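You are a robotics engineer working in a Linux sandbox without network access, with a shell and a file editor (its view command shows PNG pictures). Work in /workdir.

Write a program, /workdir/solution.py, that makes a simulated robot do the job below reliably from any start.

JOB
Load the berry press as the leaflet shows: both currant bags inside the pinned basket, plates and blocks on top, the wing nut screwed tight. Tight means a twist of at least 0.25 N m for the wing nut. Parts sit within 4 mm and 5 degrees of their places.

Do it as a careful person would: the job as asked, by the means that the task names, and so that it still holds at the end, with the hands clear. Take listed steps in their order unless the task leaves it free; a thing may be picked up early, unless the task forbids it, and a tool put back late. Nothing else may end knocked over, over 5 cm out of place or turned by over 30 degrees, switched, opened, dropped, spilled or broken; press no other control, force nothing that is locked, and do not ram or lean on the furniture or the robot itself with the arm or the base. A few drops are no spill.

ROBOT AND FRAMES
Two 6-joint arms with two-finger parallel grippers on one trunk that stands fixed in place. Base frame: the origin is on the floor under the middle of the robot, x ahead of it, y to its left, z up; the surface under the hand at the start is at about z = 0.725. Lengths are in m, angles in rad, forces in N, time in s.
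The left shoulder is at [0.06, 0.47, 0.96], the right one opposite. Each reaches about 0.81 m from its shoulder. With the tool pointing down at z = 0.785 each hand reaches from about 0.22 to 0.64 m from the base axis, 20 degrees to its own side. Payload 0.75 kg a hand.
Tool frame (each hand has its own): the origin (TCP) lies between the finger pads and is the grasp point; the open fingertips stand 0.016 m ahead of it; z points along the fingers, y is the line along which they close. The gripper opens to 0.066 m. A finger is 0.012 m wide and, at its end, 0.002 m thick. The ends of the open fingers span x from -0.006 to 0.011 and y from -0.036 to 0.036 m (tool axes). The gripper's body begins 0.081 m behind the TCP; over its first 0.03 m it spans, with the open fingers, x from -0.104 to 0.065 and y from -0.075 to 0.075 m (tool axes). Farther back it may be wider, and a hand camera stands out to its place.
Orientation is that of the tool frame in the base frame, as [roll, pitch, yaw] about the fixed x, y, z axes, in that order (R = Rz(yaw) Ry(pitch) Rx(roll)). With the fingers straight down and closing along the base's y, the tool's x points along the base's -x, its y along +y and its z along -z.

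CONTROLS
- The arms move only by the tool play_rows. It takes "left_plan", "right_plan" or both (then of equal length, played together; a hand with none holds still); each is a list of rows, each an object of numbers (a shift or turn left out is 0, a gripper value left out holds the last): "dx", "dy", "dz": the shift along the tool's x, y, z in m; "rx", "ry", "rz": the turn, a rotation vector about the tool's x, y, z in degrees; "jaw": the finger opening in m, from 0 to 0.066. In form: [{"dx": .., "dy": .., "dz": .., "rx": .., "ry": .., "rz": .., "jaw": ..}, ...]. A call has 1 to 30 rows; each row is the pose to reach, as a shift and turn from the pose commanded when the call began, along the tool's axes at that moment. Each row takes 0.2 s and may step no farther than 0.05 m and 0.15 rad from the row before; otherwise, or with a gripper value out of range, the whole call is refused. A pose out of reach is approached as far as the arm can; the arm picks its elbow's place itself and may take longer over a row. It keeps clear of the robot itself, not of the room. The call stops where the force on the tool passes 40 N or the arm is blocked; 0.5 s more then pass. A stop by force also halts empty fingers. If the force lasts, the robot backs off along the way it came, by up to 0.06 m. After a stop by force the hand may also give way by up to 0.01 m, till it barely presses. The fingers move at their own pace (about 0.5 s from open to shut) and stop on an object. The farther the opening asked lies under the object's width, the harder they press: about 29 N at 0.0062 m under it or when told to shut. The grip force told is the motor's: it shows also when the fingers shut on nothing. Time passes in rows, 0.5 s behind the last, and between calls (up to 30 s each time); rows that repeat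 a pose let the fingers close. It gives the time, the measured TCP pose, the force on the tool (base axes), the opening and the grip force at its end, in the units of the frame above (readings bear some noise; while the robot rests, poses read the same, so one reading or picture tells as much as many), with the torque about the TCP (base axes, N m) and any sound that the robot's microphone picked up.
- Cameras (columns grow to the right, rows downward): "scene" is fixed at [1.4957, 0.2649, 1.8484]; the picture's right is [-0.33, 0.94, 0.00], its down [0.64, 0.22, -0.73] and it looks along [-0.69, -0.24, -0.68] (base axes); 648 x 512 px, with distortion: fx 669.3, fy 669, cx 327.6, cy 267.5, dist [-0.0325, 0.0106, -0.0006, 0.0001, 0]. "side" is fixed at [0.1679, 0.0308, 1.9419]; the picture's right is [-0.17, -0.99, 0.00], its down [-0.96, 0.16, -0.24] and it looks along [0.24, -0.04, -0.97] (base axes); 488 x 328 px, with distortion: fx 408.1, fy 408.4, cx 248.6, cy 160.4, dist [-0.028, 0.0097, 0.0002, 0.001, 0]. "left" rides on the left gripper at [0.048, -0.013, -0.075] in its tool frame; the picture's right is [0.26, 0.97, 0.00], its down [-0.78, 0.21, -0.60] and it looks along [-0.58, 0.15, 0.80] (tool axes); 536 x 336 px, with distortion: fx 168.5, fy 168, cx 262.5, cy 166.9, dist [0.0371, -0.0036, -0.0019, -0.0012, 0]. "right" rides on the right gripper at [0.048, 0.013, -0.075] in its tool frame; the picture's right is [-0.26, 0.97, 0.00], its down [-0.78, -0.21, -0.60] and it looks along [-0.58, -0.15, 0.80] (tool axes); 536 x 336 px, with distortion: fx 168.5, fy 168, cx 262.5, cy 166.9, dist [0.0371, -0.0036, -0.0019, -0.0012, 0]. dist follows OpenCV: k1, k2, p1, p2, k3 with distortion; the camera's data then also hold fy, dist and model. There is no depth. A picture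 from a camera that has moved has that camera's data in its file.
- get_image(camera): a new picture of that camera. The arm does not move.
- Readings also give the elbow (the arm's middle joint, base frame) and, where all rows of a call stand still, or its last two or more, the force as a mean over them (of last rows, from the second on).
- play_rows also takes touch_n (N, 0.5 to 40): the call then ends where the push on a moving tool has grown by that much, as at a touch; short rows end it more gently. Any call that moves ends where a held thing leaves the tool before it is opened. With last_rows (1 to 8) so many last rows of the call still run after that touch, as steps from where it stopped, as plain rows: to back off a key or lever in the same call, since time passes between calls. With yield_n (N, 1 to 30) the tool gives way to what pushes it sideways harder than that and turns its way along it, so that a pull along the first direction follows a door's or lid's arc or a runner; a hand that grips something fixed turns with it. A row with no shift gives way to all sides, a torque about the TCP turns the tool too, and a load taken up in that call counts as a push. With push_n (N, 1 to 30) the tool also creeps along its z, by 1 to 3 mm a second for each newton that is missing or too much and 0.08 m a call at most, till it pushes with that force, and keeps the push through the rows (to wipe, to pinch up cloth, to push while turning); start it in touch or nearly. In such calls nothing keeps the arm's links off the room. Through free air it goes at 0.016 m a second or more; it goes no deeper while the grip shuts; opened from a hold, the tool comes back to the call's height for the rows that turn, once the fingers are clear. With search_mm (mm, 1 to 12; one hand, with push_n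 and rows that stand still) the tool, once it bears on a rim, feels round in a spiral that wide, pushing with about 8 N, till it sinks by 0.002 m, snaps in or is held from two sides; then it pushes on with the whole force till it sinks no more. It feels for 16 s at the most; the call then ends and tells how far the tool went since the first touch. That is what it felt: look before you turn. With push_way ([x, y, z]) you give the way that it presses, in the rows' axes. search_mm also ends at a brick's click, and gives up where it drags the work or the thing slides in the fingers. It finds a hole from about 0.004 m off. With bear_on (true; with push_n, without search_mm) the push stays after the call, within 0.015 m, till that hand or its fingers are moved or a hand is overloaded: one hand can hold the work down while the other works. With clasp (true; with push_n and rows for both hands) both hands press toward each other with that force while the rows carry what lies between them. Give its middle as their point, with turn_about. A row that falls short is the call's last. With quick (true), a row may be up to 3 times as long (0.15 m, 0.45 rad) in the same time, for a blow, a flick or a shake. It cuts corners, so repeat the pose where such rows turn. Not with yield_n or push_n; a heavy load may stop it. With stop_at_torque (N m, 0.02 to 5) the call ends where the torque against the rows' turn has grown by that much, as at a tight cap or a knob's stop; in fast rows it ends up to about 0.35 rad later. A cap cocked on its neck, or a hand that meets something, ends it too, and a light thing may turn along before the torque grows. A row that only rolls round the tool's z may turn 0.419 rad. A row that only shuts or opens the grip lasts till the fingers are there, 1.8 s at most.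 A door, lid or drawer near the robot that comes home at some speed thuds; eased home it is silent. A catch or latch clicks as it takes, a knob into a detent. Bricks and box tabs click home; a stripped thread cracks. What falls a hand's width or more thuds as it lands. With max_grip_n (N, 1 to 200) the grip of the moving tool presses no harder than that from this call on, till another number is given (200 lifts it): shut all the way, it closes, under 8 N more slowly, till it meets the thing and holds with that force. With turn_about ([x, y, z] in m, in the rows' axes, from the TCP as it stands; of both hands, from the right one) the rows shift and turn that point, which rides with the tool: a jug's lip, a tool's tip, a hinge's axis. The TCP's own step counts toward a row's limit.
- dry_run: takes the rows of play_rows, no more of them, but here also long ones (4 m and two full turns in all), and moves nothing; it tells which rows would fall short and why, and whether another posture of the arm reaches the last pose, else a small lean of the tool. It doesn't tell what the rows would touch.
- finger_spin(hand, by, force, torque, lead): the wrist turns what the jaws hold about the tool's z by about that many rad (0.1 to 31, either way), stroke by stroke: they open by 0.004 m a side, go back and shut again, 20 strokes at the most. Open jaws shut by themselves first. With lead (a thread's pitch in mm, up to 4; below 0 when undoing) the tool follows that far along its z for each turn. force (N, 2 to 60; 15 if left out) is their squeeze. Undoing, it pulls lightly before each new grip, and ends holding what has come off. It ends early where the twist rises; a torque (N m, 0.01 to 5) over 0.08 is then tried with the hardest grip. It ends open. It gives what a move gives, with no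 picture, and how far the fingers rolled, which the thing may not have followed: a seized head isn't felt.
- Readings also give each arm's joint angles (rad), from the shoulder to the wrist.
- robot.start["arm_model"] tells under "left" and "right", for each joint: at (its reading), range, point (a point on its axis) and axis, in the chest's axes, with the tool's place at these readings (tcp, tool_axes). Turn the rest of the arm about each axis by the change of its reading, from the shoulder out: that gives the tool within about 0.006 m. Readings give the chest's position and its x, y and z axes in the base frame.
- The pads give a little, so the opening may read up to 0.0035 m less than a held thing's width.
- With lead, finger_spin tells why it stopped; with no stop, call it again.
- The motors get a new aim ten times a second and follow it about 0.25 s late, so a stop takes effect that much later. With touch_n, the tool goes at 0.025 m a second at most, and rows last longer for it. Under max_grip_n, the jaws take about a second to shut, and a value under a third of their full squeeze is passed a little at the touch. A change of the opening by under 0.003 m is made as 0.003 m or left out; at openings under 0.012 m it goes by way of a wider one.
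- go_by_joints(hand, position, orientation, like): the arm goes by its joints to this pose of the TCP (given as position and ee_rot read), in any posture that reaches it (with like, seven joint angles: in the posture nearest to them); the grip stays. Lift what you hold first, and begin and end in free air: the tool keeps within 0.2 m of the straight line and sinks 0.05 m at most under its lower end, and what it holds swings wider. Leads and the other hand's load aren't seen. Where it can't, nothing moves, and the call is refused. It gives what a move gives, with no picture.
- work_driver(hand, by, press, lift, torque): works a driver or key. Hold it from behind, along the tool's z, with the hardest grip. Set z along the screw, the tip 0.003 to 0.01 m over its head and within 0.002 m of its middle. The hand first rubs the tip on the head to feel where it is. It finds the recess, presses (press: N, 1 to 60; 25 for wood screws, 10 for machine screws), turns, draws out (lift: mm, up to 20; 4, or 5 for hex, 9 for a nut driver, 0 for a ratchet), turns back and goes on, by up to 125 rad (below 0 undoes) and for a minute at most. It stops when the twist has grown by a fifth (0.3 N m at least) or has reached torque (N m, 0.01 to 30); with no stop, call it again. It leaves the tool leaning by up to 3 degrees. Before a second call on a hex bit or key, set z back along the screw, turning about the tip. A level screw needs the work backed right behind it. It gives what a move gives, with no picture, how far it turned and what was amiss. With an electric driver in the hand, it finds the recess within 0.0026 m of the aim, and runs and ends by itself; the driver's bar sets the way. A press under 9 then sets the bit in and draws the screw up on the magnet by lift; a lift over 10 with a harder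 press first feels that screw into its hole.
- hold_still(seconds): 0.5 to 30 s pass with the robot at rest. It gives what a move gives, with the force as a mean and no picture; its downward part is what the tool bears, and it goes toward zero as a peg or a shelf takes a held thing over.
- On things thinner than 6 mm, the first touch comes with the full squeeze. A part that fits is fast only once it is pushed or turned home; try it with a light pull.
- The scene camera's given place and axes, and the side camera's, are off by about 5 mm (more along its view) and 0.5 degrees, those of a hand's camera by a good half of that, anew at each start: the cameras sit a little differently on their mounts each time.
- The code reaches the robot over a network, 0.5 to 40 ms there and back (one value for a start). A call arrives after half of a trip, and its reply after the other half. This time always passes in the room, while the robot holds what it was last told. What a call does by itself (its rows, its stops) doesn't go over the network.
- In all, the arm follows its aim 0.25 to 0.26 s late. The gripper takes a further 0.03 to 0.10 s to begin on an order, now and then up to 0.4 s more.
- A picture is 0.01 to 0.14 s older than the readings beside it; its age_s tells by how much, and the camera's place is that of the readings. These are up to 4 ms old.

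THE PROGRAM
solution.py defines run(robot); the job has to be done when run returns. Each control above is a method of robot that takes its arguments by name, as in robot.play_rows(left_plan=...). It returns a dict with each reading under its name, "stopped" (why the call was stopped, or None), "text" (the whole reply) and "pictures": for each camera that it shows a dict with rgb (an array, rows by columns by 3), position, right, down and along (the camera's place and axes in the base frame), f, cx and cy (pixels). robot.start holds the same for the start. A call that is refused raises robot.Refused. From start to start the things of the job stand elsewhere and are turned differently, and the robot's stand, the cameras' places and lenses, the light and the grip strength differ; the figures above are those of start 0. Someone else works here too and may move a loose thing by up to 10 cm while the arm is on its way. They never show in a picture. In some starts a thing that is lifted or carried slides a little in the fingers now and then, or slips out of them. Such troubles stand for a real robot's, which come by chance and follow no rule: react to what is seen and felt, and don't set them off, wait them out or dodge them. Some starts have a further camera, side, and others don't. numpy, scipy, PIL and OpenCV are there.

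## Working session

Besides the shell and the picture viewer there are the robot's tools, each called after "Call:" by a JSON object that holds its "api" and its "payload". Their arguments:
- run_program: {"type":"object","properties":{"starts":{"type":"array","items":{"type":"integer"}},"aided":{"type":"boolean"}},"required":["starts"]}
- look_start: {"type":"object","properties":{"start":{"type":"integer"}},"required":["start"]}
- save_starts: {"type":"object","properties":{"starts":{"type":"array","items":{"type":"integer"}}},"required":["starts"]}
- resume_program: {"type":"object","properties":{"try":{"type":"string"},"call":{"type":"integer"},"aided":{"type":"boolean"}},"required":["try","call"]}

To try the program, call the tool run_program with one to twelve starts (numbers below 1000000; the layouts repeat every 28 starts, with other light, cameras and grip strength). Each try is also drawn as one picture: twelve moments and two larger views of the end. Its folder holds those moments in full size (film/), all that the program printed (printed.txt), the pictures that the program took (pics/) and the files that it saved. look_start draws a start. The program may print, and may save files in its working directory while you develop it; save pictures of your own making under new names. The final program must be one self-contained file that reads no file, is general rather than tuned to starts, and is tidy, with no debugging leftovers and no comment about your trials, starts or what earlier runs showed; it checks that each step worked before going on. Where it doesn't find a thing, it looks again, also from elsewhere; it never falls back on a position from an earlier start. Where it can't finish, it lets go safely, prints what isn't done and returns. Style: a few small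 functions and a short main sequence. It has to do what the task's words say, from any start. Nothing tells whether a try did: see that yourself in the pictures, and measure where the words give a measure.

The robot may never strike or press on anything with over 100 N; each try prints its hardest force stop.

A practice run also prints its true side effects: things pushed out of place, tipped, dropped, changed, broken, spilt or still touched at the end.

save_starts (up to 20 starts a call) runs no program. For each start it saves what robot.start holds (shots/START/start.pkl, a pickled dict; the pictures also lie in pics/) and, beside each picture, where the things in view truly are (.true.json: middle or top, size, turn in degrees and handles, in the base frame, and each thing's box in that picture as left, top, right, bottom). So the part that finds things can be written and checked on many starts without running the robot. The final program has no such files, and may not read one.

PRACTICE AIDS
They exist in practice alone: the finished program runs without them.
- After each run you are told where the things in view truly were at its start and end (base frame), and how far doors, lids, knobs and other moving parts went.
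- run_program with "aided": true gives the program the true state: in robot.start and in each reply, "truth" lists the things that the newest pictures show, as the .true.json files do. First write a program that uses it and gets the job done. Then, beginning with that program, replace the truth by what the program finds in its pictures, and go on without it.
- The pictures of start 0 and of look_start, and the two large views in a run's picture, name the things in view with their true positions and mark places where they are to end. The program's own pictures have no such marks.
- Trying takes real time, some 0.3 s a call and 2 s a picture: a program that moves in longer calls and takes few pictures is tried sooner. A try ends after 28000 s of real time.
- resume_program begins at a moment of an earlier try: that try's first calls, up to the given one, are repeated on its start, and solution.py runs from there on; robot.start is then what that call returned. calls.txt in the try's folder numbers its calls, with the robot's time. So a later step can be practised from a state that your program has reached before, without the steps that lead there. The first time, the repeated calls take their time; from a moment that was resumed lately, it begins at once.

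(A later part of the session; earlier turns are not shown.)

```bash
cd /workdir; cat src/d_world.py
```

```text
# ---------------------------------------------------------------- where things are

COUNTS = dict(press=1, leaflet=1, black=1, green=1, bag=2, holder=1, plate=2, block=2, nut=1, pin=2)
HALVES = ("black", "green")
WOBBLE = spread(1.5, .4)
ON_TABLE = spread((20, 20, .3), (.2, .2, 15))
GOOD_FIT = dict(press=.42, leaflet=.35, black=.4, green=.4, bag=.45, holder=.5, plate=.45, block=.5, nut=.45, pin=.4)
# Changes of pose that leave a thing looking much the same.
STAVES = [turn(z=k * 15.2 * DEG) for k in range(-2, 3)]
END_FOR_END = shift(z=.1) @ turn(y=np.pi)
LOOKALIKES = dict(press=[turn(z=k * 12 * DEG) for k in range(-2, 3)], black=STAVES, green=STAVES,
                  pin=[np.eye(4), shift(z=.102) @ turn(x=np.pi)])


def resting(kind, tilt=0):
    """How a thing rests on the table, with its middle over the origin. A half may be tilted back (degrees)."""
    mesh = SHAPES[kind]
    T = turn(x=(90 * (kind == "pin") - tilt) * DEG) @ pose(-mesh.middle)
    return shift(z=-min(apply(T, mesh.cloud)[:, 2].min(), T[2, 3])) @ T


def toppled(kind, T):
    """Whether this is a basket half that leans far over, lies on its back or stands on its head."""
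    return kind in HALVES and T[2, 2] < .87


LAST_SEEN = 2  # The weight of a hint at where a thing got lost.
Hint = namedtuple("Hint", "weight kind spot")
Find = namedtuple("Find", "score gain kind T whole")


class Thing:
    """A thing on the table. T is its pose, or None while that is not known; slot is its part of the filter."""

    def __init__(self, kind, slot):
        self.kind, self.mesh, self.slot = kind, SHAPES[kind], slot
        self.T = None
        self.fit, self.clear, self.corrections, self.mishaps = None, False, 0, []
        self.loose = kind != "leaflet"

    @property
    def middle(self):
        return apply(self.T, self.mesh.middle[None])[0]

    def slop(self, view):
        """The covariance of what flaws of the model and of the picture do to one fit."""
        way = self.middle - view.T[:3, 3]
        L = lever(self.T[:3, 3], self.middle)
        shifts = (way @ way) * (np.outer(way, way) * (.002 / self.mesh.bulk) ** 2 + np.eye(3) * .001 ** 2)
        doubt = block_diag(shifts, np.eye(3) * (.4 * DEG + norm(way) * .002 / self.mesh.bulk) ** 2)
        return L @ doubt @ L.T * dict(bag=6, leaflet=400).get(self.kind, 1)


class World:
    """The poses of all things and the errors of the arms' readings, in one Kalman filter."""

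    def __init__(self, robot, arms):
        self.robot, self.arms = robot, arms
        kinds = [kind for kind, count in COUNTS.items() for _ in range(count)]
        self.things = [Thing(kind, slice(24 + 6 * k, 30 + 6 * k)) for k, kind in enumerate(kinds)]
        self.P = np.eye(24 + 6 * len(kinds))
        self.hints, self.placed, self.extent, self.tight = [], {}, None, False
        self.upset = set()  # The halves that got lost at some time, and so may have toppled.
        for k, arm in enumerate(arms):
            arm.slot, arm.seen = slice(12 * k, 12 * k + 12), arm.read
            # The joints' offsets nearly cancel at the tool, in the middle of its workspace.
            S = arm.sway(shift(.5, .2 * arm.side, TABLE + .1) @ DOWN)[:3, :6] / (3 * MM)
            self.P[arm.slot, arm.slot] = block_diag(inv(np.eye(6) / (3 * DEG) ** 2 + S.T @ S), np.diag(WOBBLE ** 2))

    def known(self, *kinds):
        return [t for t in self.things if t.T is not None and (not kinds or t.kind in kinds)]

    @property
    def press(self):
        if self.things[0].T is None:
            raise Trouble("the press is not where it was")
        return self.things[0]

    def missing(self):
        return [t for t in self.things if t.T is None]

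    def loosen(self, node, T, scatter, frame=None):
        """Adds doubt about a pose: scatter holds in the axes and about the origin of frame."""
        frame = pose(T[:3, 3]) if frame is None else frame
        L = lever(T[:3, 3], frame[:3, 3]) @ np.kron(np.eye(2), frame[:3, :3]) * scatter
        self.P[node.slot, node.slot] += L @ L.T

    def put(self, thing, T, scatter, frame=None):
        thing.T = T
        self.P[thing.slot] = self.P[:, thing.slot] = 0
        self.loosen(thing, T, scatter, frame)

    def unseat(self, thing):
        thing.loose, self.placed = True, {key: t for key, t in self.placed.items() if t is not thing}

    def lose(self, thing, spot):
        thing.T = None
        self.unseat(thing)
        self.hints.append(Hint(LAST_SEEN, thing.kind, spot))
        self.upset |= {thing.kind} & set(HALVES)

    def doubt(self, arm):
        """The covariance of the tool's pose."""
        S = arm.sway(arm.read)
        return S @ self.P[arm.slot, arm.slot] @ S.T

    def bodies(self, arm, things):
        return [(t.mesh, t.T) for t in things] + finger_bodies(arm.true, arm.width)

    def predict(self, arm):
        """Takes the arm's way since its last picture into account."""
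        way = gap(arm.read, arm.seen)
        far = min(norm(way[:3]) / .25 + norm(way[3:]) / 1.5, 1.5)
        kept, wobble, A = .96 * np.exp(-far), slice(arm.slot.start + 6, arm.slot.stop), np.eye(len(self.P))
        arm.errors[6:] *= kept
        A[wobble] *= kept
        if arm.load:
            A[arm.load.slot, arm.load.slot] = np.kron(np.eye(2), rot(way[3:]))
        self.P = A @ self.P @ A.T
        self.P[wobble, wobble] += np.diag(WOBBLE ** 2) * (1 - kept ** 2)
        if arm.load:
            arm.load.T = arm.true @ arm.in_hand
        for thing in self.known():
            self.loosen(thing, thing.T, spread((.3, .3, .03), (.03, .03, .3)))
        arm.seen = arm.read
        return far

    def correct(self, arm, view, things, step):
        """Applies a step of the filter's state."""
        arm.errors += step[arm.slot]
        view.T = arm.true @ arm.mount
        if arm.load:
            arm.load.T = arm.true @ arm.in_hand
        for thing in things:
            thing.T = nudge(thing.T, step[thing.slot])
        if arm.load:
            arm.in_hand = inv(arm.true) @ arm.load.T

    def align(self, arm, view, slid):
        """Roughly lays the known things on the picture, and a load that slid by itself. Gives the correction made."""
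        things, step, pivot = self.known(), np.zeros(len(self.P)), arm.true[:3, 3]
        render, doubt = Render(view, self.bodies(arm, things)), self.doubt(arm)
        fixed = [k for k, t in enumerate(things) if t is not arm.load]
        off = render.search(fixed, np.sqrt(np.diag(doubt)) + spread(1.5, .2), pivot, 700)
        step[arm.slot] = -self.P[arm.slot, arm.slot] @ arm.sway(arm.read).T @ np.linalg.solve(doubt, off)
        if slid:
            off = render.search([things.index(arm.load)], spread(2.5, 4), pivot)
            step[arm.load.slot] = lever(arm.load.T[:3, 3], pivot) @ off
        self.correct(arm, view, things, step)
        return step

    def update(self, arm, view, coarse=False, slid=False):
        """Lays the known things' edges on the picture, and notes how well each one fits."""
        things, prior, S = self.known(), inv(self.P), arm.sway(arm.read)
        view.T = arm.true @ arm.mount
        total = self.align(arm, view, slid) if coarse else np.zeros(len(prior))
        for reach, blurs in ROUNDS:
            render = Render(view, self.bodies(arm, things))
            edges = {t: render.edges(k) for k, t in enumerate(things)}
            edges = {t: e.scan(reach) for t, e in edges.items() if len(e.uv) >= LEAST_EDGES}
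            for blur in blurs:
                H, b, shares = prior.copy(), -prior @ total, {}
                for thing, edge in edges.items():
                    A = np.zeros((6, len(b)))
                    A[:, thing.slot] = np.eye(6)
                    if thing is not arm.load:
                        A[:, arm.slot] = -lever(thing.T[:3, 3], arm.read[:3, 3]) @ S
                    part, pull, shares[thing] = edge.pull(thing.T, blur)
                    K = A.T @ inv(np.eye(6) + part @ thing.slop(view)) * (slid or thing is not arm.load)
                    H += K @ part @ A
                    b += K @ pull
                step = np.linalg.solve(H, b)
                total += step
                self.correct(arm, view, things, step)
        self.P = inv(H)
        for k, thing in enumerate(things):
            thing.fit = shares[thing] * render.likeness(k) ** .5 if thing in shares else None
            thing.clear = thing in shares and render.shown(k) > .7 and near(view, thing.middle)

    def look(self, arm, anew=()):
        """Takes a picture, brings everything up to date with it, and looks anew for what does not fit."""
        view, far, load = arm.picture(), self.predict(arm), arm.load
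        small = load is not None and load.kind == "pin"
        slid = load is not None and (arm.imprint is None or shifted(view, *arm.imprint, slack=small))
        if slid:
            self.loosen(load, load.T, spread((1.5, .6, 1.5), (1.2, 3.5, 1.5)) / (1 + small), arm.true @ pose(PAD))
        self.update(arm, view, far > .25 or slid, slid)
        if slid and not small:
            self.refit(arm, view, load, arm.true @ pose(PAD), (0, 1, 0), spread(3, 3))
            arm.in_hand = inv(arm.true) @ load.T
        if slid:
            render = Render(view, self.bodies(arm, [load]))
            mask = render.material[render.face] == MATERIALS.index("brass") if small else render.body[render.face] == 0
            arm.imprint = view.relief(), cv2.dilate(mask.astype("f4"), np.ones((5, 5))) * render.free
        doubtful = {t: (t.T, t.middle) for t in self.known()
                    if t.loose and t is not arm.load and (t in anew or t.clear and t.fit < .85 * GOOD_FIT[t.kind])}
        for thing in doubtful:
            thing.T = None
        self.discover(arm, view, [(thing.kind, [T]) for thing, (T, _) in doubtful.items()])
        for thing, (T, spot) in doubtful.items():
            if thing.T is None and (thing.fit or 0) > .7 * GOOD_FIT[thing.kind] and not self.taken(spot):
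                thing.T = T
            elif thing.T is None:
                self.lose(thing, spot)
        return view

    def refit(self, arm, view, thing, frame, axis, scatter):
        """Searches round a thing that may have turned far about an axis of a frame. Takes a clearly better fit."""
        others, pivot = self.bodies(arm, [t for t in self.known() if t is not thing]), frame[:3, 3]
        first, best = thing.T, max(1.3 * (thing.fit or 0), .5 * GOOD_FIT[thing.kind])
        for angle in np.arange(-28, 29, 7) * DEG:
            T = frame @ turn(*angle * np.array(axis)) @ inv(frame) @ first
            step = Render(view, [(thing.mesh, T)] + others).search([0], scatter, pivot, 300)
            T, score = fit(view, thing.mesh, nudge(T, lever(T[:3, 3], pivot) @ step), spread(2, 2.5), others)
            score *= np.exp(-.35 * norm(gap(T, first)[3:]))
            if score > best:
                thing.T, thing.fit, best = T, score, score

    def taken(self, spot):
        """Whether a known thing is at this spot or covers it."""
        ways = [apply(t.T, t.mesh.cloud) - spot for t in self.known() if t.kind != "leaflet"]
        return (any(norm((spot - t.middle)[:2]) < .02 for t in self.known())
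                or any(((norm(way[:, :2], axis=1) < .003) & (way[:, 2] > .01)).sum() for way in ways))

    def identify(self, arm, view, kind, guesses):
        """The best fit of a thing of this kind, starting from some guesses of its pose."""
        mesh, others = SHAPES[kind], self.bodies(arm, self.known())
        lean = np.sqrt(np.diag(self.doubt(arm))[3:5].max()) / DEG
        ends = [np.eye(4), END_FOR_END] if kind in self.upset else [np.eye(4)]

        def attempt(start):
            part = view.window(apply(start, mesh.middle[None])[0], mesh.radius)
            scatter = np.maximum(settled(kind, start)[1] / 2, spread((0, 0, 1 + 2 * lean), (lean, lean, 12)))
            T, score = fit(part, mesh, start, scatter, others)
            render = max((Render(part, [(mesh, T @ end)] + others) for end in ends), key=lambda render: render.gain(0))
            whole = render.shown(0) > (.15 if kind == "leaflet" else .7)
            if whole and kind in HALVES:
                green = any(Render(part, [(SHAPES["green"], T @ end)] + others).green(0) for end in ends)
                score *= (green == (kind == "green")) * (1 + .25 * (T[2, 1] < -.5))  # On its back it is in more shade.
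            return Find(score, render.gain(0), kind, render.bodies[0][1], whole)

        best = max(map(attempt, guesses), key=attrgetter("score"), default=Find(0, 0, kind, None, False))
        if best.score > .15 and kind in LOOKALIKES:
            best = max((attempt(best.T @ change) for change in LOOKALIKES[kind]), key=attrgetter("score"))
        return best

    def unexplained(self, arm, view):
        """The tint, against the table's, of what no known thing covers; and what the fingers leave free."""
        render = Render(view, self.bodies(arm, self.known()))
        mask = render.free & (cv2.dilate((render.face > 0).astype("u1"), np.ones((3, 3))) == 0)
        return (view.tint - tint((1, 1, 1))) * mask[..., None], render.free

    def spout_heading(self, arm, view):
        """The press's heading by its spout, a narrow red streak outside the rim. None if the view hides it."""
        render = Render(view, self.bodies(arm, [t for t in self.known() if t is not self.press]))
        r, a = np.meshgrid(np.array([108, 111, 114]) * MM, np.arange(0, 360, 2) * DEG)
        uv = view.project(self.press.T[:3, 3] + np.stack([r * np.sin(a), -r * np.cos(a), 0 * a + 36 * MM], -1))
        red = pick(view.tint[..., 1] * (render.free & (render.face == 0)), uv).mean((1, 2))
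        peak = red - np.maximum(np.roll(red, 4), np.roll(red, -4)).clip(0)
        return a[peak.argmax(), 0] if peak.max() > .25 else None

    def candidates(self, arm, view, kind):
        """Groups of poses at which the view may show a thing of this kind that is not known yet."""
        if kind == "leaflet":
            bodies = self.bodies(arm, self.known())
            behind = [flat(p.T[0, 3] + .2, p.T[1, 3], 0) for p in self.known("press")]
            return [[nudge(T, Render(view, [(SHAPES[kind], T)] + bodies).search(
                [0], spread((40, 60, 0), (0, 0, 7)), T[:3, 3], 1000))] for T in behind if near(view, T[:3, 3])]
        contrast, free = self.unexplained(arm, view)
        found, tilts = spots(view, contrast, free, kind, .15), (0, 90, -48) if kind in self.upset else (0,)
        if any(hint[:2] == (LAST_SEEN, kind) for hint in self.hints):  # At the table's edge it blends with the room.
            table = table_top(contrast)
            found += [spot for spot in spots(view, contrast * table[..., None], free & table, kind, .08)
                      if all(norm(spot - other) > .02 for other in found)]
        return ([matches(view, contrast, kind, spot, resting(kind, tilt)) for spot in found for tilt in tilts]
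                + [propped(view, t.T) for t in self.known("holder") if kind == "pin" and near(view, t.middle)])

    def discover(self, arm, view, leads=()):
        """Searches a view for things whose place is not known. What explains most of a spot gets it."""
        kinds = [kind for kind in COUNTS if any(t.kind == kind for t in self.missing())]
        leads = [*leads] + [(kind, guesses) for kind in kinds for guesses in self.candidates(arm, view, kind)]
        finds = [self.identify(arm, view, *lead) for lead in leads]
        claimed, count = [], len(self.known())
        for find in sorted(finds, key=lambda find: -find.gain * find.score):
            wanted = [t for t in self.missing() if t.kind == find.kind]
            if find.score < .6 * GOOD_FIT[find.kind] or not wanted:
                continue
            spot = apply(find.T, SHAPES[find.kind].middle[None])[0]
            if self.taken(spot) or any(norm(spot - other) < .03 for other in claimed):
                continue
            claimed.append(spot)
            if find.whole and find.score > GOOD_FIT[find.kind]:
                self.put(wanted[0], *settled(find.kind, find.T))
            else:
                self.hints.append(Hint(find.score / GOOD_FIT[find.kind], find.kind, spot))
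        if len(self.known()) > count:
            self.update(arm, view)


def shifted(view, relief, mask, slack):
    """Whether the edges of an earlier picture fit better away from where they were, by more than slack pixels."""
    now = np.pad(view.relief(), 12)
    power = cv2.matchTemplate(now ** 2, mask, cv2.TM_CCORR)
    match = cv2.matchTemplate(now, relief * mask, cv2.TM_CCORR) / np.sqrt(power + .01)
    return match[12 - slack:13 + slack, 12 - slack:13 + slack].max() < .88 * match.max()


def near(view, point):
    """Whether the view looks down on a point steeply enough to tell what lies there."""
    way = point - view.T[:3, 3]
    return norm(way[:2]) < -way[2]


def table_top(contrast):
    """The part of a picture that lies within the outline of the bare table."""
    plain = (contrast ** 2).sum(2)
    bare = cv2.morphologyEx(((plain > 0) & (plain < .1)).astype("u1"), cv2.MORPH_OPEN, np.ones((15, 15)))
    return (cv2.fillConvexPoly(bare, cv2.convexHull(cv2.findNonZero(bare)), 1) if bare.any() else bare) > 0


def spots(view, contrast, free, kind, least):
    """Places, with table round them, where at least a share of the colour suggests a thing of this kind."""
    mesh, cell = SHAPES[kind], .005
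    grid = table_grid(cell, apply(resting(kind), mesh.middle[None])[0, 2])
    colour, plain = np.array(COLOURS[MATERIALS[mesh.material[0]]]), (contrast ** 2).sum(2)
    miss = [((contrast + tint((1, 1, 1)) - painted(colour, np.array(up))) ** 2).sum(2) for up in (0, 1)]
    alike = (np.minimum(*miss) < np.minimum(plain, .1)).astype("f4")
    blur = .45 * mesh.bulk / cell
    blobs = cv2.GaussianBlur(pick(alike, view.project(grid))[..., 0], (0, 0), blur)
    peaks = (blobs == cv2.dilate(blobs, np.ones((2 * int(2 * blur) + 1,) * 2))) & (blobs > least)
    a, found = np.arange(0, 360, 15) * DEG, []
    for spot in grid[peaks][np.argsort(-blobs[peaks])]:
        ring = view.project(spot + min(mesh.radius + .01, .12) * np.c_[np.cos(a), np.sin(a), 0 * a])
        shown = lookup(free, ring)
        bare = lookup(plain, ring)[shown] < .1
        if near(view, spot) and shown.mean() > .4 and bare.mean() > .5 * (kind != "press"):
            found.append(spot)
    return found[:4]


def matches(view, contrast, kind, spot, rest):
    """The three poses of a thing that rests near a spot whose colours best explain the picture."""
    mesh, found = SHAPES[kind], []
    part = view.window(spot, mesh.radius)
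    left, top = (view.K - part.K)[:2, 2].round().astype(int)
    seen = contrast[top:, left:][:part.valid.shape[0], :part.valid.shape[1]]
    slack = int(min(seen.shape[:2]) * .2) + 1
    seen = cv2.copyMakeBorder(seen, *[slack] * 4, cv2.BORDER_CONSTANT, value=0)
    for yaw in np.arange(0, dict(press=15, block=180, holder=180, nut=180).get(kind, 360), 15) * DEG:
        T = flat(*spot[:2], yaw) @ rest
        middle = apply(T, mesh.middle[None])[0]
        render = Render(part, [(mesh, T)])
        drawn = (render.colour - render.colour[0])[render.face]
        _, best, _, where = cv2.minMaxLoc(2 * cv2.matchTemplate(seen, drawn, cv2.TM_CCORR) - (drawn ** 2).sum())
        ray = part.T[:3, :3] @ inv(part.K) @ np.r_[part.project(middle[None])[0] + where - slack, 1]
        found.append((best, pose(part.T[:3, 3] + ray * (middle[2] - part.T[2, 3]) / ray[2] - middle) @ T))
    return [T for best, T in sorted(found, key=lambda match: -match[0])[:3] if best > 0]


def propped(view, holder):
    """Poses of a pin that leans on the holder's edge and has its head where the picture is yellowest."""
    poses = np.array([holder @ turn(z=side * 90 * DEG) @ shift(along * MM, out * MM) @ turn(x=25 * DEG)
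                      for side, (out, width) in enumerate(((47, 45), (67, 25)) * 2)
                      for along in range(-width, width + 1, 4)])
    yellow = pick(view.tint, view.project(apply(poses, SHAPES["pin"].middle[None])))[:, 0] @ [0, -1, 1]
    return [poses[k] for k in np.argsort(-yellow)[:3] if yellow[k] > .3]


def settled(kind, T):
    """The pose of rest on the table that is nearest to T, and the doubt about it. What may lean stays as it is."""
    if kind == "pin" and T[2, 2] > .5 or toppled(kind, T):
        return T, spread((20, 20, 2), 15)
    rest, middle = resting(kind), apply(T, SHAPES[kind].middle[None])[0]
    R = T[:3, :3] @ rest[:3, :3].T
    return flat(*middle[:2], np.arctan2(R[1, 0] - R[0, 1], R[0, 0] + R[1, 1])) @ rest, ON_TABLE
```

```bash
cd /workdir; cat dev/tr1.py; echo ------; cat dev/sp.py; echo ------; cat dev/rep.py; echo -----; cat mk.sh; echo ----; cat dev/x_drop.py; echo; cat dev/ed.py
```

```text
from rep import *
run=sys.argv[1]
for n in map(int,sys.argv[2:]):
    W,arm,anew,TT=load(run,n); print(n,arm.name,arm.true[:3,3].round(2),'upset',W.upset)
    ident=W.identify
    def identify(*a):
        f=ident(*a)
        if f.T is not None: print('   id',f.kind,apply(f.T,SHAPES[f.kind].middle[None])[0].round(3),'up',f.T[2,:3].round(1),round(f.score,2),round(f.gain),f.whole)
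        return f
    W.identify=identify; W.look(arm,anew)
    print('   now',[(t.kind,t.middle.round(3).tolist(),t.T[2,:3].round(1).tolist()) for t in W.known(*HALVES) if t.loose])
------
from rep import *
run,kind=sys.argv[1:3]; ims=[]
for n in map(int,sys.argv[3:]):
    W,arm,anew,TT=load(run,n); view=arm.picture(); W.predict(arm); W.update(arm,view,True)
    contrast,free=W.unexplained(arm,view); tc=[t['centre'] for k,T,t in TT if k==kind]
    mesh, cell = SHAPES[kind], .005
    grid = table_grid(cell, apply(resting(kind), mesh.middle[None])[0, 2])
    colour, plain = np.array(COLOURS[MATERIALS[mesh.material[0]]]), (contrast ** 2).sum(2)
    miss = [((contrast + tint((1, 1, 1)) - painted(colour, np.array(up))) ** 2).sum(2) for up in (0, 1)]
    alike = (np.minimum(*miss) < np.minimum(plain, .1)).astype("f4")
    blur = .45 * mesh.bulk / cell
    blobs = cv2.GaussianBlur(pick(alike, view.project(grid))[..., 0], (0, 0), blur)
    peaks = (blobs == cv2.dilate(blobs, np.ones((2 * int(2 * blur) + 1,) * 2))) & (blobs > .15)
    a=np.arange(0,360,15)*DEG; print(n,tc,'blob at truth',[blobs[np.unravel_index(norm(grid[...,:2]-c[:2],axis=2).argmin(),blobs.shape)].round(2) for c in tc])
    for spot,b in zip(grid[peaks],blobs[peaks]):
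        if tc and norm(spot[:2]-tc[0][:2])<.1:
            ring = view.project(spot + min(mesh.radius + .01, .12) * np.c_[np.cos(a), np.sin(a), 0 * a]); shown = lookup(free, ring); bare = lookup(plain, ring)[shown] < .1
            print('   ',spot.round(3),b.round(2),near(view,spot),shown.mean().round(2),bare.mean().round(2))
------
from lib import *
exec(open('/workdir/src/z_dbg.py').read().split('def freeze')[0].split('_look=World.look')[0].replace("def print(*a)","def _p(*a)"))
exec('def freeze'+open('/workdir/src/z_dbg.py').read().split('def freeze')[1].split('def traced')[0])
class Fake: pass
START=pickle.load(open('/workdir/shots/0/start.pkl','rb'))
def load(run,n):
    """World just before look n; returns W, arm, anew, truth"""
    d=pickle.load(open(f'/workdir/runs/{run}/dbg/{n:03d}.pkl','rb'))
    rb=Fake(); rb.start=START; A=[Arm(rb,h) for h in('left','right')]; W=World(rb,A); thaw(W,d['state'])
    arm=[a for a in A if a.name==d['arm']][0]
    rb.get_image=lambda camera:dict(pictures={camera:d['pic']})
    D.truth=d['truth']
    for a in A:
        if not a.greys and hasattr(a,'grey'): a.greys=list(greys_of(run,a.name))
    return W,arm,[W.things[i] for i in d['anew']],true_things(d['truth'] or [])
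def trace_identify(W,TT):
    ident=W.identify
    def identify(*a):
        f=ident(*a)
        if f.T is not None:
            m=apply(f.T,SHAPES[f.kind].middle[None])[0]; d=min([(norm((apply(P,SHAPES[k].middle[None])[0]-m)[:2]),k) for k,P,_ in TT] or [(0,'')])
            print('   id',f.kind,m[:2].round(3),round(f.score,2),round(f.gain),f.whole,'near',d[1],round(d[0]*1000))
        return f
    W.identify=identify
def crop(view,bodies,centre,radius,z=4):
    part=view.window(centre,radius); return overlay(part,bodies,z)
def chain(run,n0,n1,each):
    """replays looks n0..n1 with the present code; load is set as in the recorded states"""
    W,arm,anew,TT=load(run,n0)
    for n in range(n0,n1+1):
        W2,a2,anew,TT=load(run,n); arm=[a for a in W.arms if a.name==a2.name][0]
        arm.read,arm.width,arm.robot=a2.read,a2.width,a2.robot
        if a2.load and not arm.load:
            arm.load=W.things[W2.things.index(a2.load)]; each('grip',W,arm,a2,TT)
        if not a2.load and arm.load: W.loosen(arm.load,arm.load.T,spread(1.5,2)); arm.load=None
        v=W.look(arm,[W.things[W2.things.index(t)] for t in anew]); each(n,W,arm,v,TT)
def truth_of(t,TT):
    c=[(T,tt) for k,T,tt in TT if k==t.kind]
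    return min(c,key=lambda T:norm((T[0]-t.T)[:3,3])) if c else (None,None)

_G={}
def greys_of(run,name):
    if (run,name) not in _G:
        G=[]
        for n in (range(1,8) if name=='left' else range(8,15)):
            d=pickle.load(open(f'/workdir/runs/{run}/dbg/{n:03d}.pkl','rb')); G.append(View(d['pic'],G).grey)
        _G[run,name]=G*3
    return _G[run,name]
-----
#!/bin/bash
# mk.sh [state.pkl] [extra.py]: development build
cd /workdir; cat src/[a-k]_*.py src/y_truth.py src/z_dbg.py > solution.py
[ -n "$1" ] && echo "RESUME='/workdir/$1'" >> solution.py
[ -n "$2" ] && cat $2 >> solution.py
python -m py_compile solution.py
----

KINDS=HALVES
_play,_i2,_look2=Arm.play,install,World.look
dropped,watching=set(),[]
def play(self,aims,**g):
    t=self.load
    if t and t.kind in KINDS and t.kind not in dropped and len(aims)>16:
        dropped.add(t.kind); rng=np.random.default_rng(int(abs(self.read[0,3])*1e6))
        k=int(len(aims)*rng.uniform(.25,.8)); k=min(k,26)
        steps=[gap(inv(self.sent)@T,np.eye(4))/spread(1000,1) for T in aims[:k+3]]
        rows=[dict(zip(("dx","dy","dz","rx","ry","rz"),s.tolist()),jaw=0. if i<k else self.width+.01) for i,s in enumerate(steps)]
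        try: self.note(self.robot.play_rows(**{self.name+'_plan':rows}))
        except self.robot.Refused: dropped.discard(t.kind); return _play(self,aims,**g)
        self.sent=self.read if self.reply['stopped'] else aims[k+2]; self.load=None; _play(self,[self.sent]*4); self.load=t
        L('DROP',t.kind,'row',k,'of',len(aims),'foot at',((self.true@self.in_hand)[:3,3]*1000-[0,0,725]).round()); watching.append(t.kind)
        self.give_up('test drop')
    return _play(self,aims,**g)
Arm.play=play
def look(self,arm,anew=()):
    v=_look2(self,arm,anew)
    for k,T,t in true_things(D.truth or []):
        if k in watching: watching.remove(k); L('LANDED',k,{a:t.get(a) for a in('centre','yaw','tilt')},'press',np.round(self.things[0].T[:2,3],3) if self.things[0].T is not None else None)
    return v
World.look=look
def install(w):
    if (KINDS[-1],SIDES[KINDS[-1]][-1]) in w.placed and all((KINDS[-1],s) in w.placed for s in SIDES[KINDS[-1]]):
        m=correction(w)
        if not m: raise Failure('test over')
        carry(w,m); return False
    return _i2(w)

def sub(f,a,b,cnt=1):
    f=f if '/' in f else __import__('glob').glob('/workdir/src/'+f+'_*.py')[0]
    s=open(f).read(); assert a in s,(f,a); open(f,'w').write(s.replace(a,b,cnt))
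def between(f,a,b,new):
    f=f if '/' in f else __import__('glob').glob('/workdir/src/'+f+'_*.py')[0]
    s=open(f).read(); i=s.index(a); j=s.index(b,i) if b else len(s); open(f,'w').write(s[:i]+new+s[j:])
```

```bash
cd /workdir; cat src/g_grasp.py src/h_move.py
```

```text
# ---------------------------------------------------------------- places on the press

FLOOR, THREAD = TABLE + 33.6 * MM, TABLE + 168.4 * MM
# The parts in the leaflet's order, with their sides of the press. Side 1 is the spout's.
SIDES = dict(bag=(0, 1), black=(0,), green=(1,), pin=(0, 1), plate=(0, 1), block=(0, 1), nut=(0,))
TURNS = dict(pin=range(0, 360, 20), block=(0, 180), nut=range(0, 360, 20))
BAG_PLAY = np.array([1.5 * MM, 1.5 * MM, 1.5 * DEG])  # How far a bag may be off before its half has to follow it.
Seat = namedtuple("Seat", "kind side degrees")


def seats(kind, sides):
    return [Seat(kind, side, degrees) for side in sides for degrees in TURNS.get(kind, (0,))]


def place(world, kind, side):
    """Where a part belongs."""
    x, z = dict(pin=(77, 91.3), plate=(0, 106), block=(21, 133.6), nut=(0, 168.4)).get(kind, (0, 33.6))
    press = world.press.T
    return flat(*press[:2, 3], heading(press) + side * np.pi) @ shift(x * MM, 0, z * MM)


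def seat_pose(world, seat, height=0):
    """Where to bring a part, while it is that high (mm): as near to its place as the parts that are in allow."""
    kind, side, degrees = seat
    T, sign = place(world, kind, side), 1 - 2 * side

    def point(name, x=0, y=0, z=0):
        return apply(world.placed[name].T, MM * np.array([[x, y, z]]))[0]

    if kind == "bag":
        T = T @ shift(y=.7 * MM)  # Room for a finger between the bags.
    elif kind in HALVES and height > 20:
        x, y, _ = apply(inv(T), point(("bag", side), z=66)[None])[0]
        off = np.array([x, y, heading(inv(T) @ world.placed["bag", side].T)])
        T = T @ flat(*off - off.clip(-BAG_PLAY, BAG_PLAY), 0)
    elif kind == "pin":
        T[:2, 3] = (point(("black", 0), 77 * sign, z=84) + 2 * point(("green", 1), -77 * sign, z=98))[:2] / 3
    elif kind == "plate":
        T[:2, 3] = (T[:2, 3] + point((("black", 0), ("green", 1))[side], z=90)[:2]) / 2
    elif kind == "block":
        a, b = point(("plate", 0), 21 * sign, 29, 27.6), point(("plate", 1), -21 * sign, 29, 27.6)
        x, _, z = apply(inv(T), (a + b)[None] / 2)[0]
        T = flat(*(T @ shift(x / 2))[:2, 3], np.arctan2(b[0] - a[0], a[1] - b[1]), T[2, 3] + z)
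    return T @ turn(z=degrees * DEG)


def misfit(world, kind, side):
    """How far a part is from its place, with 1 for as much as may pass."""
    thing, goal = world.placed[kind, side], place(world, kind, side)
    marks = thing.mesh.middle[None] if kind in ("pin", "nut") else thing.mesh.crown
    miss = min((apply(thing.T, marks) - apply(goal @ turn(z=angle), marks) for angle in (0, np.pi)), key=norm) / MM
    return max(norm(miss.mean(0)) / (3.5 + 1.5 * (kind == "pin")), norm(miss, axis=1).max() / (5.5 + (kind == "bag")))


# ---------------------------------------------------------------- grasps

# tool is a pose in the thing's frame. Rough grasps serve only to shift a thing on the table.
Grasp = namedtuple("Grasp", "tool width cost rough")
Option = namedtuple("Option", "cost arm grasp where spare")
Move = namedtuple("Move", "cost thing arm grasp spare where seat")
NO_MOVE, NOWHERE, RELAY_COST = Move(np.inf, *[None] * 6), np.empty((0, 2)), 1.5


def grasps(width, contacts, leans=range(-45, 46, 5), skews=(0,), rough=False):
    """Contacts are x, y, z (mm), the turn of the closing line from the thing's y (degrees), and a cost."""
    return [Grasp(pose(np.array(point) * MM) @ turn(z=(yaw + flip) * DEG) @ DOWN @ turn(y=lean * DEG)
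                  @ turn(x=skew * DEG) @ pose(-PAD), width * MM, cost + (skew / 12) ** 2, rough or skew != 0)
            for *point, yaw, cost in contacts for flip in (0, 180) for lean in leans for skew in skews]


def on_arc(radius, height, angles, cost):
    return [(-radius * np.sin(a * DEG), radius * np.cos(a * DEG), height, a, (a / cost) ** 2) for a in angles]


SKEWED = dict(leans=range(-40, 41, 20), skews=(-24, -16, -8, 8, 16, 24))
HALF_GRASPS = grasps(8, on_arc(61, 86, np.arange(-3, 4) * 15.2, 35))
GRASPS = dict(
    bag=grasps(43, [(x, 31 - x * x / 220, 58, -x / 4, (x / 20) ** 2) for x in range(-24, 25, 6)])
    + grasps(43, [(0, 31, 52, 0, 0)], **SKEWED),
    black=HALF_GRASPS,
    green=HALF_GRASPS,
    plate=grasps(14, [(x, 29, 22, 0, (x / 30) ** 2) for x in range(-30, 31, 6)])
    + grasps(18, [(0, 29, 32.5, 90, 1)], rough=True) + grasps(14, [(0, 29, 25, 0, 0)], **SKEWED),
    block=grasps(22, [(0, y, 17, 90, (y / 30) ** 2) for y in range(-30, 31, 6)])
    + grasps(22, [(0, 0, 17, 90, 0)], **SKEWED),
    nut=grasps(31, [(0, 0, 25, a, (a / 60) ** 2) for a in (-30, -15, 0, 15, 30)])
    + grasps(31, [(0, 0, 27, 0, 0)], **SKEWED),
    pin=grasps(16, [(0, 0, 52, 90, 0)], [0, -15, -30, -45, -49, -53, -57, -61, -65])
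    + grasps(16, [(0, 0, 51, 90, 0)], [*range(-130, -49, 10), *range(50, 131, 10)], range(-18, 19, 6), True)
    + grasps(6, [(0, 0, z, 90, 1) for z in (22, 32)], [*range(-120, -59, 15), *range(60, 121, 15)], rough=True))
# A toppled half is taken across an edge board: to be stood on its foot, or at least to be laid down elsewhere.
RIGHTING, LAYING = [[g for z, lean in holds for x in (-56.5, 56.5)
                     for g in grasps(17, [(x, 4, z, 90, 0)], (-lean, lean), (-8, 0, 8), True) if g.tool[1, 2] > 0]
                    for holds in (((34, 50), (34, 57), (43, 64), (48, 70), (53, 75)),
                                  ((34, 40), (34, 50), (43, 64), *product([50], range(80, 141, 10))))]
FLANKS = grasps(8, on_arc(61, 88, (-60.8, 60.8), 60), rough=True)  # For a half that leans forward on something.
# A long part should not stick out of the camera's picture.
GRASPS["block"] = [g._replace(cost=g.cost + (max(inv(g.tool)[0, 3] - .012, 0) / .012) ** 2) for g in GRASPS["block"]]
SPARE, TIGHT_SPARE = 16 * MM, 5 * MM


def present_grasp(arm):
    return Grasp(inv(arm.in_hand), arm.width, 0, False)


def posture_cost(arm, tools):
    """A cost for straining the arm and for leaning the tool."""
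    return strain(arm, tools) + .5 * (np.arccos(-tools[..., 2, 2].clip(-1, 1)) / (40 * DEG)) ** 2


def crowding(terrain, arm, tools, opening):
    """A cost for how near the arm comes to things on its way down to tool poses."""
    points = apply(tools, hand_points(opening))
    close = [terrain.room(points, margin * MM) < least * MM for margin, least in ((1.5, 0), (3, 1), (4.5, 2), (7.5, 3))]
    return np.select([terrain.room(arm.forearm(tools), .035) < 0] + close, [np.inf, np.inf, 1.5, .6, .2], 0)


def distrust(thing, tools):
    """A cost for grasps that are like those which went wrong with this thing."""
    return sum(np.exp(-((tools - tool) ** 2 * [4, 4, 4, 4000]).sum((1, 2))) for tool in thing.mishaps)


def options(world, thing, poses, taking, usable=None, arms=None):
    """The ways to take a thing from these poses, or to seat it at them; the cheapest first."""
    terrain, found = Terrain(world, [thing]), []
    if not usable and toppled(thing.kind, poses[0]):
        usable = FLANKS if poses[0][2, 1] > 0 else RIGHTING
    usable = [g for g in usable or GRASPS[thing.kind] if taking or not g.rough]
    for width, group in groupby(usable, attrgetter("width")):
        group = list(group)
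        holds = np.array([g.tool for g in group])
        for T, arm, spare in product(poses, arms or world.arms, (SPARE, SPARE / 2) if taking else (TIGHT_SPARE,)):
            tools = T @ holds
            costs = posture_cost(arm, tools) + strain(arm, shift(z=.04) @ tools) + .8 * (spare == SPARE / 2)
            costs += distrust(thing, holds) / 2
            within = np.flatnonzero(costs < np.inf)
            costs[within] += crowding(terrain, arm, tools[within], width + spare)
            found += [Option(cost + g.cost / 2, arm, g, T, spare) for cost, g in zip(costs, group) if cost < np.inf]
    return sorted(found, key=attrgetter("cost"))


def free_spots(world, thing, rest, terrain, keep_out):
    """Poses of rest on the table with room all round."""
    others = np.concatenate([keep_out] + [apply(t.T, t.mesh.cloud)[:, :2] for t in world.known() if t is not thing])
    tree, grid = cKDTree(others), table_grid(.03).reshape(-1, 3)
    grid = grid[terrain.room(grid[:, None], .03) > 0]
    poses = np.array([flat(x, y, yaw * DEG) @ rest for x, y, _ in grid for yaw in range(0, 360, 20)])
    points = apply(poses, thing.mesh.cloud[::len(thing.mesh.cloud) // 80])[..., :2]
    low, high = world.extent
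    inside = ((points > low) & (points < high)).all((1, 2))
    return poses[inside][tree.query(points[inside], distance_upper_bound=.02)[0].min(1) > .02]


def stopover(world, thing, picks, places=(), keep_out=NOWHERE, tilt=0):
    """The best move to a free spot of the table from which one of the places can be served."""
    rest, terrain = resting(thing.kind, tilt), Terrain(world, [thing])
    legs = [varied(ends, rest) for ends in ((picks, places) if places else (picks,))]
    spots = free_spots(world, thing, rest, terrain, keep_out)
    if not all(legs) or not len(spots):
        return NO_MOVE
    costs = [np.array([o.cost + posture_cost(o.arm, spots @ o.grasp.tool) for o in ends]) for ends in legs]
    ways = 3 * norm(spots[:, :2, 3] - thing.T[:2, 3], axis=1)

    def best(ends, costs, spot):
        likely = [ends[k]._replace(cost=costs[k]) for k in np.argsort(costs)[:4]]
        return min((o._replace(cost=o.cost + crowding(terrain, o.arm, spot @ o.grasp.tool, o.grasp.width + SPARE))
                    for o in likely), key=attrgetter("cost"))

    move, least = NO_MOVE, ways + sum(c.min(0) for c in costs)
    for k in np.argsort(least)[:300]:
        if least[k] < move.cost:
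            first, *_ = ends = [best(ends, c[:, k], spots[k]) for ends, c in zip(legs, costs)]
            cost = ways[k] + sum(o.cost for o in ends)
            if cost < move.cost:
                move = Move(cost, thing, first.arm, first.grasp, first.spare, spots[k], None)
    return move


def varied(found, rest):
    """Of each arm the best options, unlike in their slant, that keep the hand over the table for a thing at rest."""
    clear = [o for o in found if apply(rest @ o.grasp.tool, HAND)[:, 2].min() > 0]
    best = {(o.arm, *np.round(o.grasp.tool[:3, 1:3] * 5).ravel()): o for o in clear[::-1]}.values()
    ranked = sorted(best, key=attrgetter("cost"))
    return [o for arm in {o.arm for o in ranked} for o in [o for o in ranked if o.arm is arm][:30]]


def relay(world, thing, places=(), keep_out=NOWHERE):
    """The best move that stands a thing elsewhere on the table. A toppled half may have to be laid handier first."""
    move = stopover(world, thing, options(world, thing, [thing.T], True), places, keep_out)
    if move.thing is None and toppled(thing.kind, thing.T):
        onward = [Option(0, arm, grasp, None, SPARE) for arm, grasp in product(world.arms, RIGHTING)]
        move = stopover(world, thing, options(world, thing, [thing.T], True, LAYING), onward, keep_out, 90)
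    return move._replace(cost=move.cost + RELAY_COST)


def plan(world, thing, seats):
    """The best next move of a thing toward one of the seats."""
    poses = [seat_pose(world, seat) for seat in seats]
    picks, places = options(world, thing, [thing.T], True), options(world, thing, poses, False)
    taking, seat_of = {(o.arm, id(o.grasp)): o for o in picks[::-1]}, dict(zip(map(id, poses), seats))
    moves = [NO_MOVE] + [Move(pick.cost + o.cost, thing, o.arm, o.grasp, pick.spare, o.where, seat_of[id(o.where)])
                         for o in places if (pick := taking.get((o.arm, id(o.grasp))))]
    if places and min(move.cost for move in moves) > sum(o.cost for o in picks[:1] + places[:1]) + RELAY_COST:
        moves.append(relay(world, thing, places))
    return min(moves, key=attrgetter("cost"))


# ---------------------------------------------------------------- finding and carrying

SURVEY = ((.47, .03), (.27, .06), (.27, .38), (.42, .36), (.56, .38), (.7, .4), (.64, .14))
# The way into a seat, in mm: heights over the seat and distances kept from the spindle. The points in the air
# tell how well to hit them; at those inside the part may catch; trim is how well it should stand in the end.
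Way = namedtuple("Way", "over inside trim")
HALF_IN = ((62, 0), (40, 0), (16, 2), (-3, 2), (-2, -1))
WAYS_IN = dict(bag=Way(((90, 14, 6), (28, 3, 3), (13, 1, 1.5)), ((-2, 0),), 2),
               black=Way(((108, 3, 5), (82, 0, 1.5)), HALF_IN, np.inf),
               green=Way(((110, 5, 4), (82, 0, 1.5)), HALF_IN, np.inf),
               pin=Way(((62, 0, 3), (46, 0, 1.2)), ((33, 0), (18, 0), (-3, 0)), np.inf),
               plate=Way(((62, 12, 5), (43, 2, 3), (33, 0, 1.2)), ((21, 0), (9, 0), (-4, 0)), 1.2),
               block=Way(((38, 10, 5), (21, 1, 3), (11, 0, 1.2)), ((-3, 0),), 1),
               nut=Way(((28, 0, 3), (12, 0, 1)), ((-3, 0),), np.inf))
ONTO_TABLE = Way(((30, 0, 9), (10, 0, 6)), ((-2, 0),), np.inf)


def look_at(world, point, distance, arms=None, anew=(), yaw=0.0):
    arm = view_of(world, np.array(point), distance, arms, yaw)
    return arm and world.look(arm, anew)


def survey(world):
    """Looks over the table with both hands' cameras, till all parts are found."""
    for arm in world.arms:
        arm.jump(home(arm))
    for arm, (x, y) in product(world.arms, SURVEY):
        look_at(world, (x, y * arm.side, TABLE), .3, [arm])
    search(world, *COUNTS)
    points = np.concatenate([apply(t.T, t.mesh.cloud)[:, :2] for t in world.known() if t.loose])
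    world.extent = points.min(0), points.max(0)
    return True


def search(world, *urgent):
    """Looks for missing things where they are suspected, round where they got lost, and if urgent all over."""
    spots, seen = [(x + more, y + more, TABLE) for more in (0, .06) for y in (.1, .3, .5, -.1, -.3, -.5)
                   for x in (.25, .37, .49, .61, .73)], []
    while wanted := {t.kind for t in world.missing() if t.loose}:
        hints = [hint for hint in world.hints if hint.kind in wanted and not world.taken(hint.spot)
                 and all(norm(hint.spot - spot) > .03 for spot in seen)]
        ways = [min((norm(hint.spot - spot) for hint in world.hints if hint.kind in wanted
                     and hint.weight == LAST_SEEN), default=np.inf) for spot in spots]
        if hints and len(seen) < 15:
            seen.append(max(hints, key=attrgetter("weight")).spot)
            look_at(world, seen[-1], .2)
        elif spots and (wanted & set(urgent) or min(ways) < .25):
            look_at(world, spots.pop(np.argmin(ways)), .25, yaw=.6 * (-1) ** len(spots))
        else:
            break
    world.hints = [hint for hint in world.hints if hint.kind in wanted and hint.weight == LAST_SEEN]


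def at_hand(world, kind):
    """The things of a kind that are not in their places yet. If none is known, it is searched for."""
    for urgent in ((), (kind,)):
        search(world, *urgent)
        if found := [t for t in world.known(kind) if t not in world.placed.values()]:
            return found
    raise Failure(f"the {kind} is not to be found")


def confirm(world, thing):
    """Makes sure that the last picture showed a loose thing where it was thought to be."""
    if thing.T is not None and thing.loose and (thing.fit or 0) < .55 * GOOD_FIT[thing.kind]:
        world.lose(thing, thing.middle)
    if thing.T is None:
        raise Trouble(f"the {thing.kind} is not where it was")


def inspect(world, thing):
    """Looks at a thing from near by, and makes sure of its pose."""
    look_at(world, thing.middle, .11 + thing.mesh.radius, anew=[thing])
    confirm(world, thing)


def take(world, move):
    """Brings the fingers round a thing, looking twice on the way, and shuts them on it."""
    arm, thing, grasp = move.arm, move.thing, move.grasp
    arm.jaw = min(grasp.width + move.spare, OPEN)
    start = thing.T
    thing.mishaps.append(grasp.tool)  # Until the move has come to a good end.
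    travel(world, arm, shift(z=.05) @ start @ grasp.tool)
    for height in (.018, -.0015 * (thing.kind != "pin")):  # Round a lying pin, the fingers just clear the table.
        world.look(arm)
        confirm(world, thing)
        if norm(gap(thing.T, start)[:3]) > .012:
            raise Trouble(f"the {thing.kind} has shifted")
        arm.line(shift(z=height) @ thing.T @ grasp.tool, free=height > 0)
    if norm(gap(arm.true, thing.T @ grasp.tool)[:3]) > .006:
        raise Trouble(f"the fingers did not get round the {thing.kind}")
    arm.grip(0)
    if not -.007 < arm.width - grasp.width < .005 + .007 * grasp.rough:
        raise Trouble(f"the {thing.kind} is not well between the fingers")
    arm.load, arm.source, arm.in_hand, arm.imprint = thing, thing.T, inv(arm.true) @ thing.T, None
    world.unseat(thing)


def gauge_pin(world, arm, goal):
    """A pin may swing between the fingers, which shows only at its tip. Looks at that before three backgrounds."""
    degrees, scores = np.arange(-40, 41), 0
    swings = np.array([pose(PAD) @ turn(y=angle * DEG) @ pose(-PAD) for angle in degrees])
    for height in (120, 95, 70):
        travel(world, arm, shift(z=height * MM) @ goal(height) @ inv(arm.in_hand))
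        view = world.look(arm)
        scores += tip_scores(view, arm.true @ swings @ arm.in_hand) / 3
    if scores.max() > scores[abs(degrees) < 4].max() + .15:
        arm.in_hand = swings[scores.argmax()] @ arm.in_hand
        arm.load.T = arm.true @ arm.in_hand
        if not options(world, arm.load, [goal(0)], False, [present_grasp(arm)], [arm]):
            raise Trouble("the pin has swung between the fingers")


class Descent:
    """A load on its way down. For each height (mm) on the way, goal gives the pose that it is to end in."""

    def __init__(self, world, arm, goal):
        self.world, self.arm, self.goal, self.held = world, arm, goal, None

    def tool(self, height, out):
        """The tool's pose with the load that high over its goal, and that much farther from the spindle."""
        T = shift(z=height * MM) @ self.goal(height)
        if out:
            away = (apply(T, self.arm.load.mesh.middle[None])[0] - self.world.press.T[:3, 3])[:2]
            T = shift(*away / norm(away) * out * MM) @ T
        return T @ inv(self.arm.in_hand)

    def miss(self, height, out):
        """How far (mm) each point of the load's foot is from where it should be."""
        foot = apply(self.arm.in_hand, self.arm.load.mesh.foot)
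        return (apply(self.arm.true, foot) - apply(self.tool(height, out), foot)) / MM

    def height(self):
        return self.miss(0, 0)[:, 2].mean()

    def watch(self):
        self.world.look(self.arm)
        if self.held is not None and norm(gap(self.arm.in_hand, self.held)[3:]) > 10 * DEG:
            raise Trouble(f"the {self.arm.load.kind} has turned between the fingers")

    def steer(self, height, out, tolerance):
        """Moves and looks by turns, till the load is at a point of the way."""
        for attempt in range(5):
            if norm(self.miss(height, out) * [1, 1, .3 * (height > 0)], axis=1).max() < tolerance * (1 + attempt / 4):
                break
            self.arm.line(self.tool(height, out), .012, free=height > 0)
            self.watch()

    def slide(self, height, out):
        """Goes on to a point of the way, with ever wider wiggles while the load catches. Tells whether it got there."""
        for reach in (0, 1.5, 2.5, 3.5):
            if reach > 2:
                self.arm.imprint = None
                self.steer(self.height() + 5, out, 1.5)
            aim = self.tool(height, out)
            self.arm.follow(straight(self.arm.true, aim, .01) + wiggle(aim, reach), free=False)
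            self.watch()
            if self.miss(max(height, 0), out)[:, 2].max() < 4 + (height > 0) + reach / 2:
                return True
        return False


def lower(world, arm, goal, way):
    """Leads the load along a way down to its goal. Tells whether it got down."""
    descent = Descent(world, arm, goal)
    if norm((apply(arm.true, HAND) - apply(descent.tool(0, 0), HAND))[:, :2], axis=1).max() > .025:
        travel(world, arm, descent.tool(*way.over[0][:2]))
        world.look(arm)
        if way is not ONTO_TABLE:
            confirm(world, world.press)
    if way is not ONTO_TABLE:
        descent.held = arm.in_hand
    for point in [point for point in way.over[:-1] if point[0] < descent.height() + 15] + [way.over[-1]]:
        descent.steer(*point)
    if not all(descent.slide(*point) for point in way.inside):
        return descent.height() < 6
    descent.steer(-1, 0, way.trim)
    return True


def let_go(world, arm):
    """Opens the fingers as far as there is room, and draws the hand up."""
    thing, terrain = arm.load, Terrain(world, [arm.load])
    arm.load = None
    openings = [o for o in arm.width + MM * np.array([22, 17, 13, 10])
                if terrain.room(apply(arm.true, hand_points(o)), .006) > .003]
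    arm.grip(max(openings + [arm.width + .006, .014]))
    if thing:
        world.loosen(thing, thing.T, spread(1.5, 2))
    if thing and thing.kind in HALVES and inv(arm.in_hand)[2, 3] < .06:  # The fingers are under the half's eye.
        arm.line(arm.true @ shift(z=-.04), free=False)
    arm.line(shift(z=.05) @ arm.true, free=False)


def carry(world, move):
    """Takes a thing and sets it down, in its seat or on the table."""
    arm, thing, seat = move.arm, move.thing, move.seat
    take(world, move)
    arm.line(shift(z=.03) @ arm.true)
    world.look(arm)
    goal, way = (partial(seat_pose, world, seat), WAYS_IN[thing.kind]) if seat else (lambda _: move.where, ONTO_TABLE)
    if seat and thing.kind == "pin":
        gauge_pin(world, arm, goal)
    if not lower(world, arm, goal, way):
        raise Trouble(f"the {thing.kind} does not go down into its place")
    if seat:
        world.placed[seat.kind, seat.side] = thing
        world.press.loose = thing.loose = False
    thing.mishaps.pop()
    let_go(world, arm)
    world.look(arm)


def recover(world):
    """After trouble: sets a load that is still held down on the table, and clears the hands."""
    for arm in world.arms:
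        thing = arm.load
        if thing and arm.width < EMPTY:
            world.lose(thing, np.r_[arm.true[:2, 3], TABLE])
            arm.load = None
        elif thing:
            spot = stopover(world, thing, [Option(0, arm, present_grasp(arm), None, TIGHT_SPARE)]).where
            lower(world, arm, lambda _: arm.source if spot is None else spot, ONTO_TABLE)
        if arm.true[2, 3] < TABLE + .25:
            let_go(world, arm)
        arm.load = None
```

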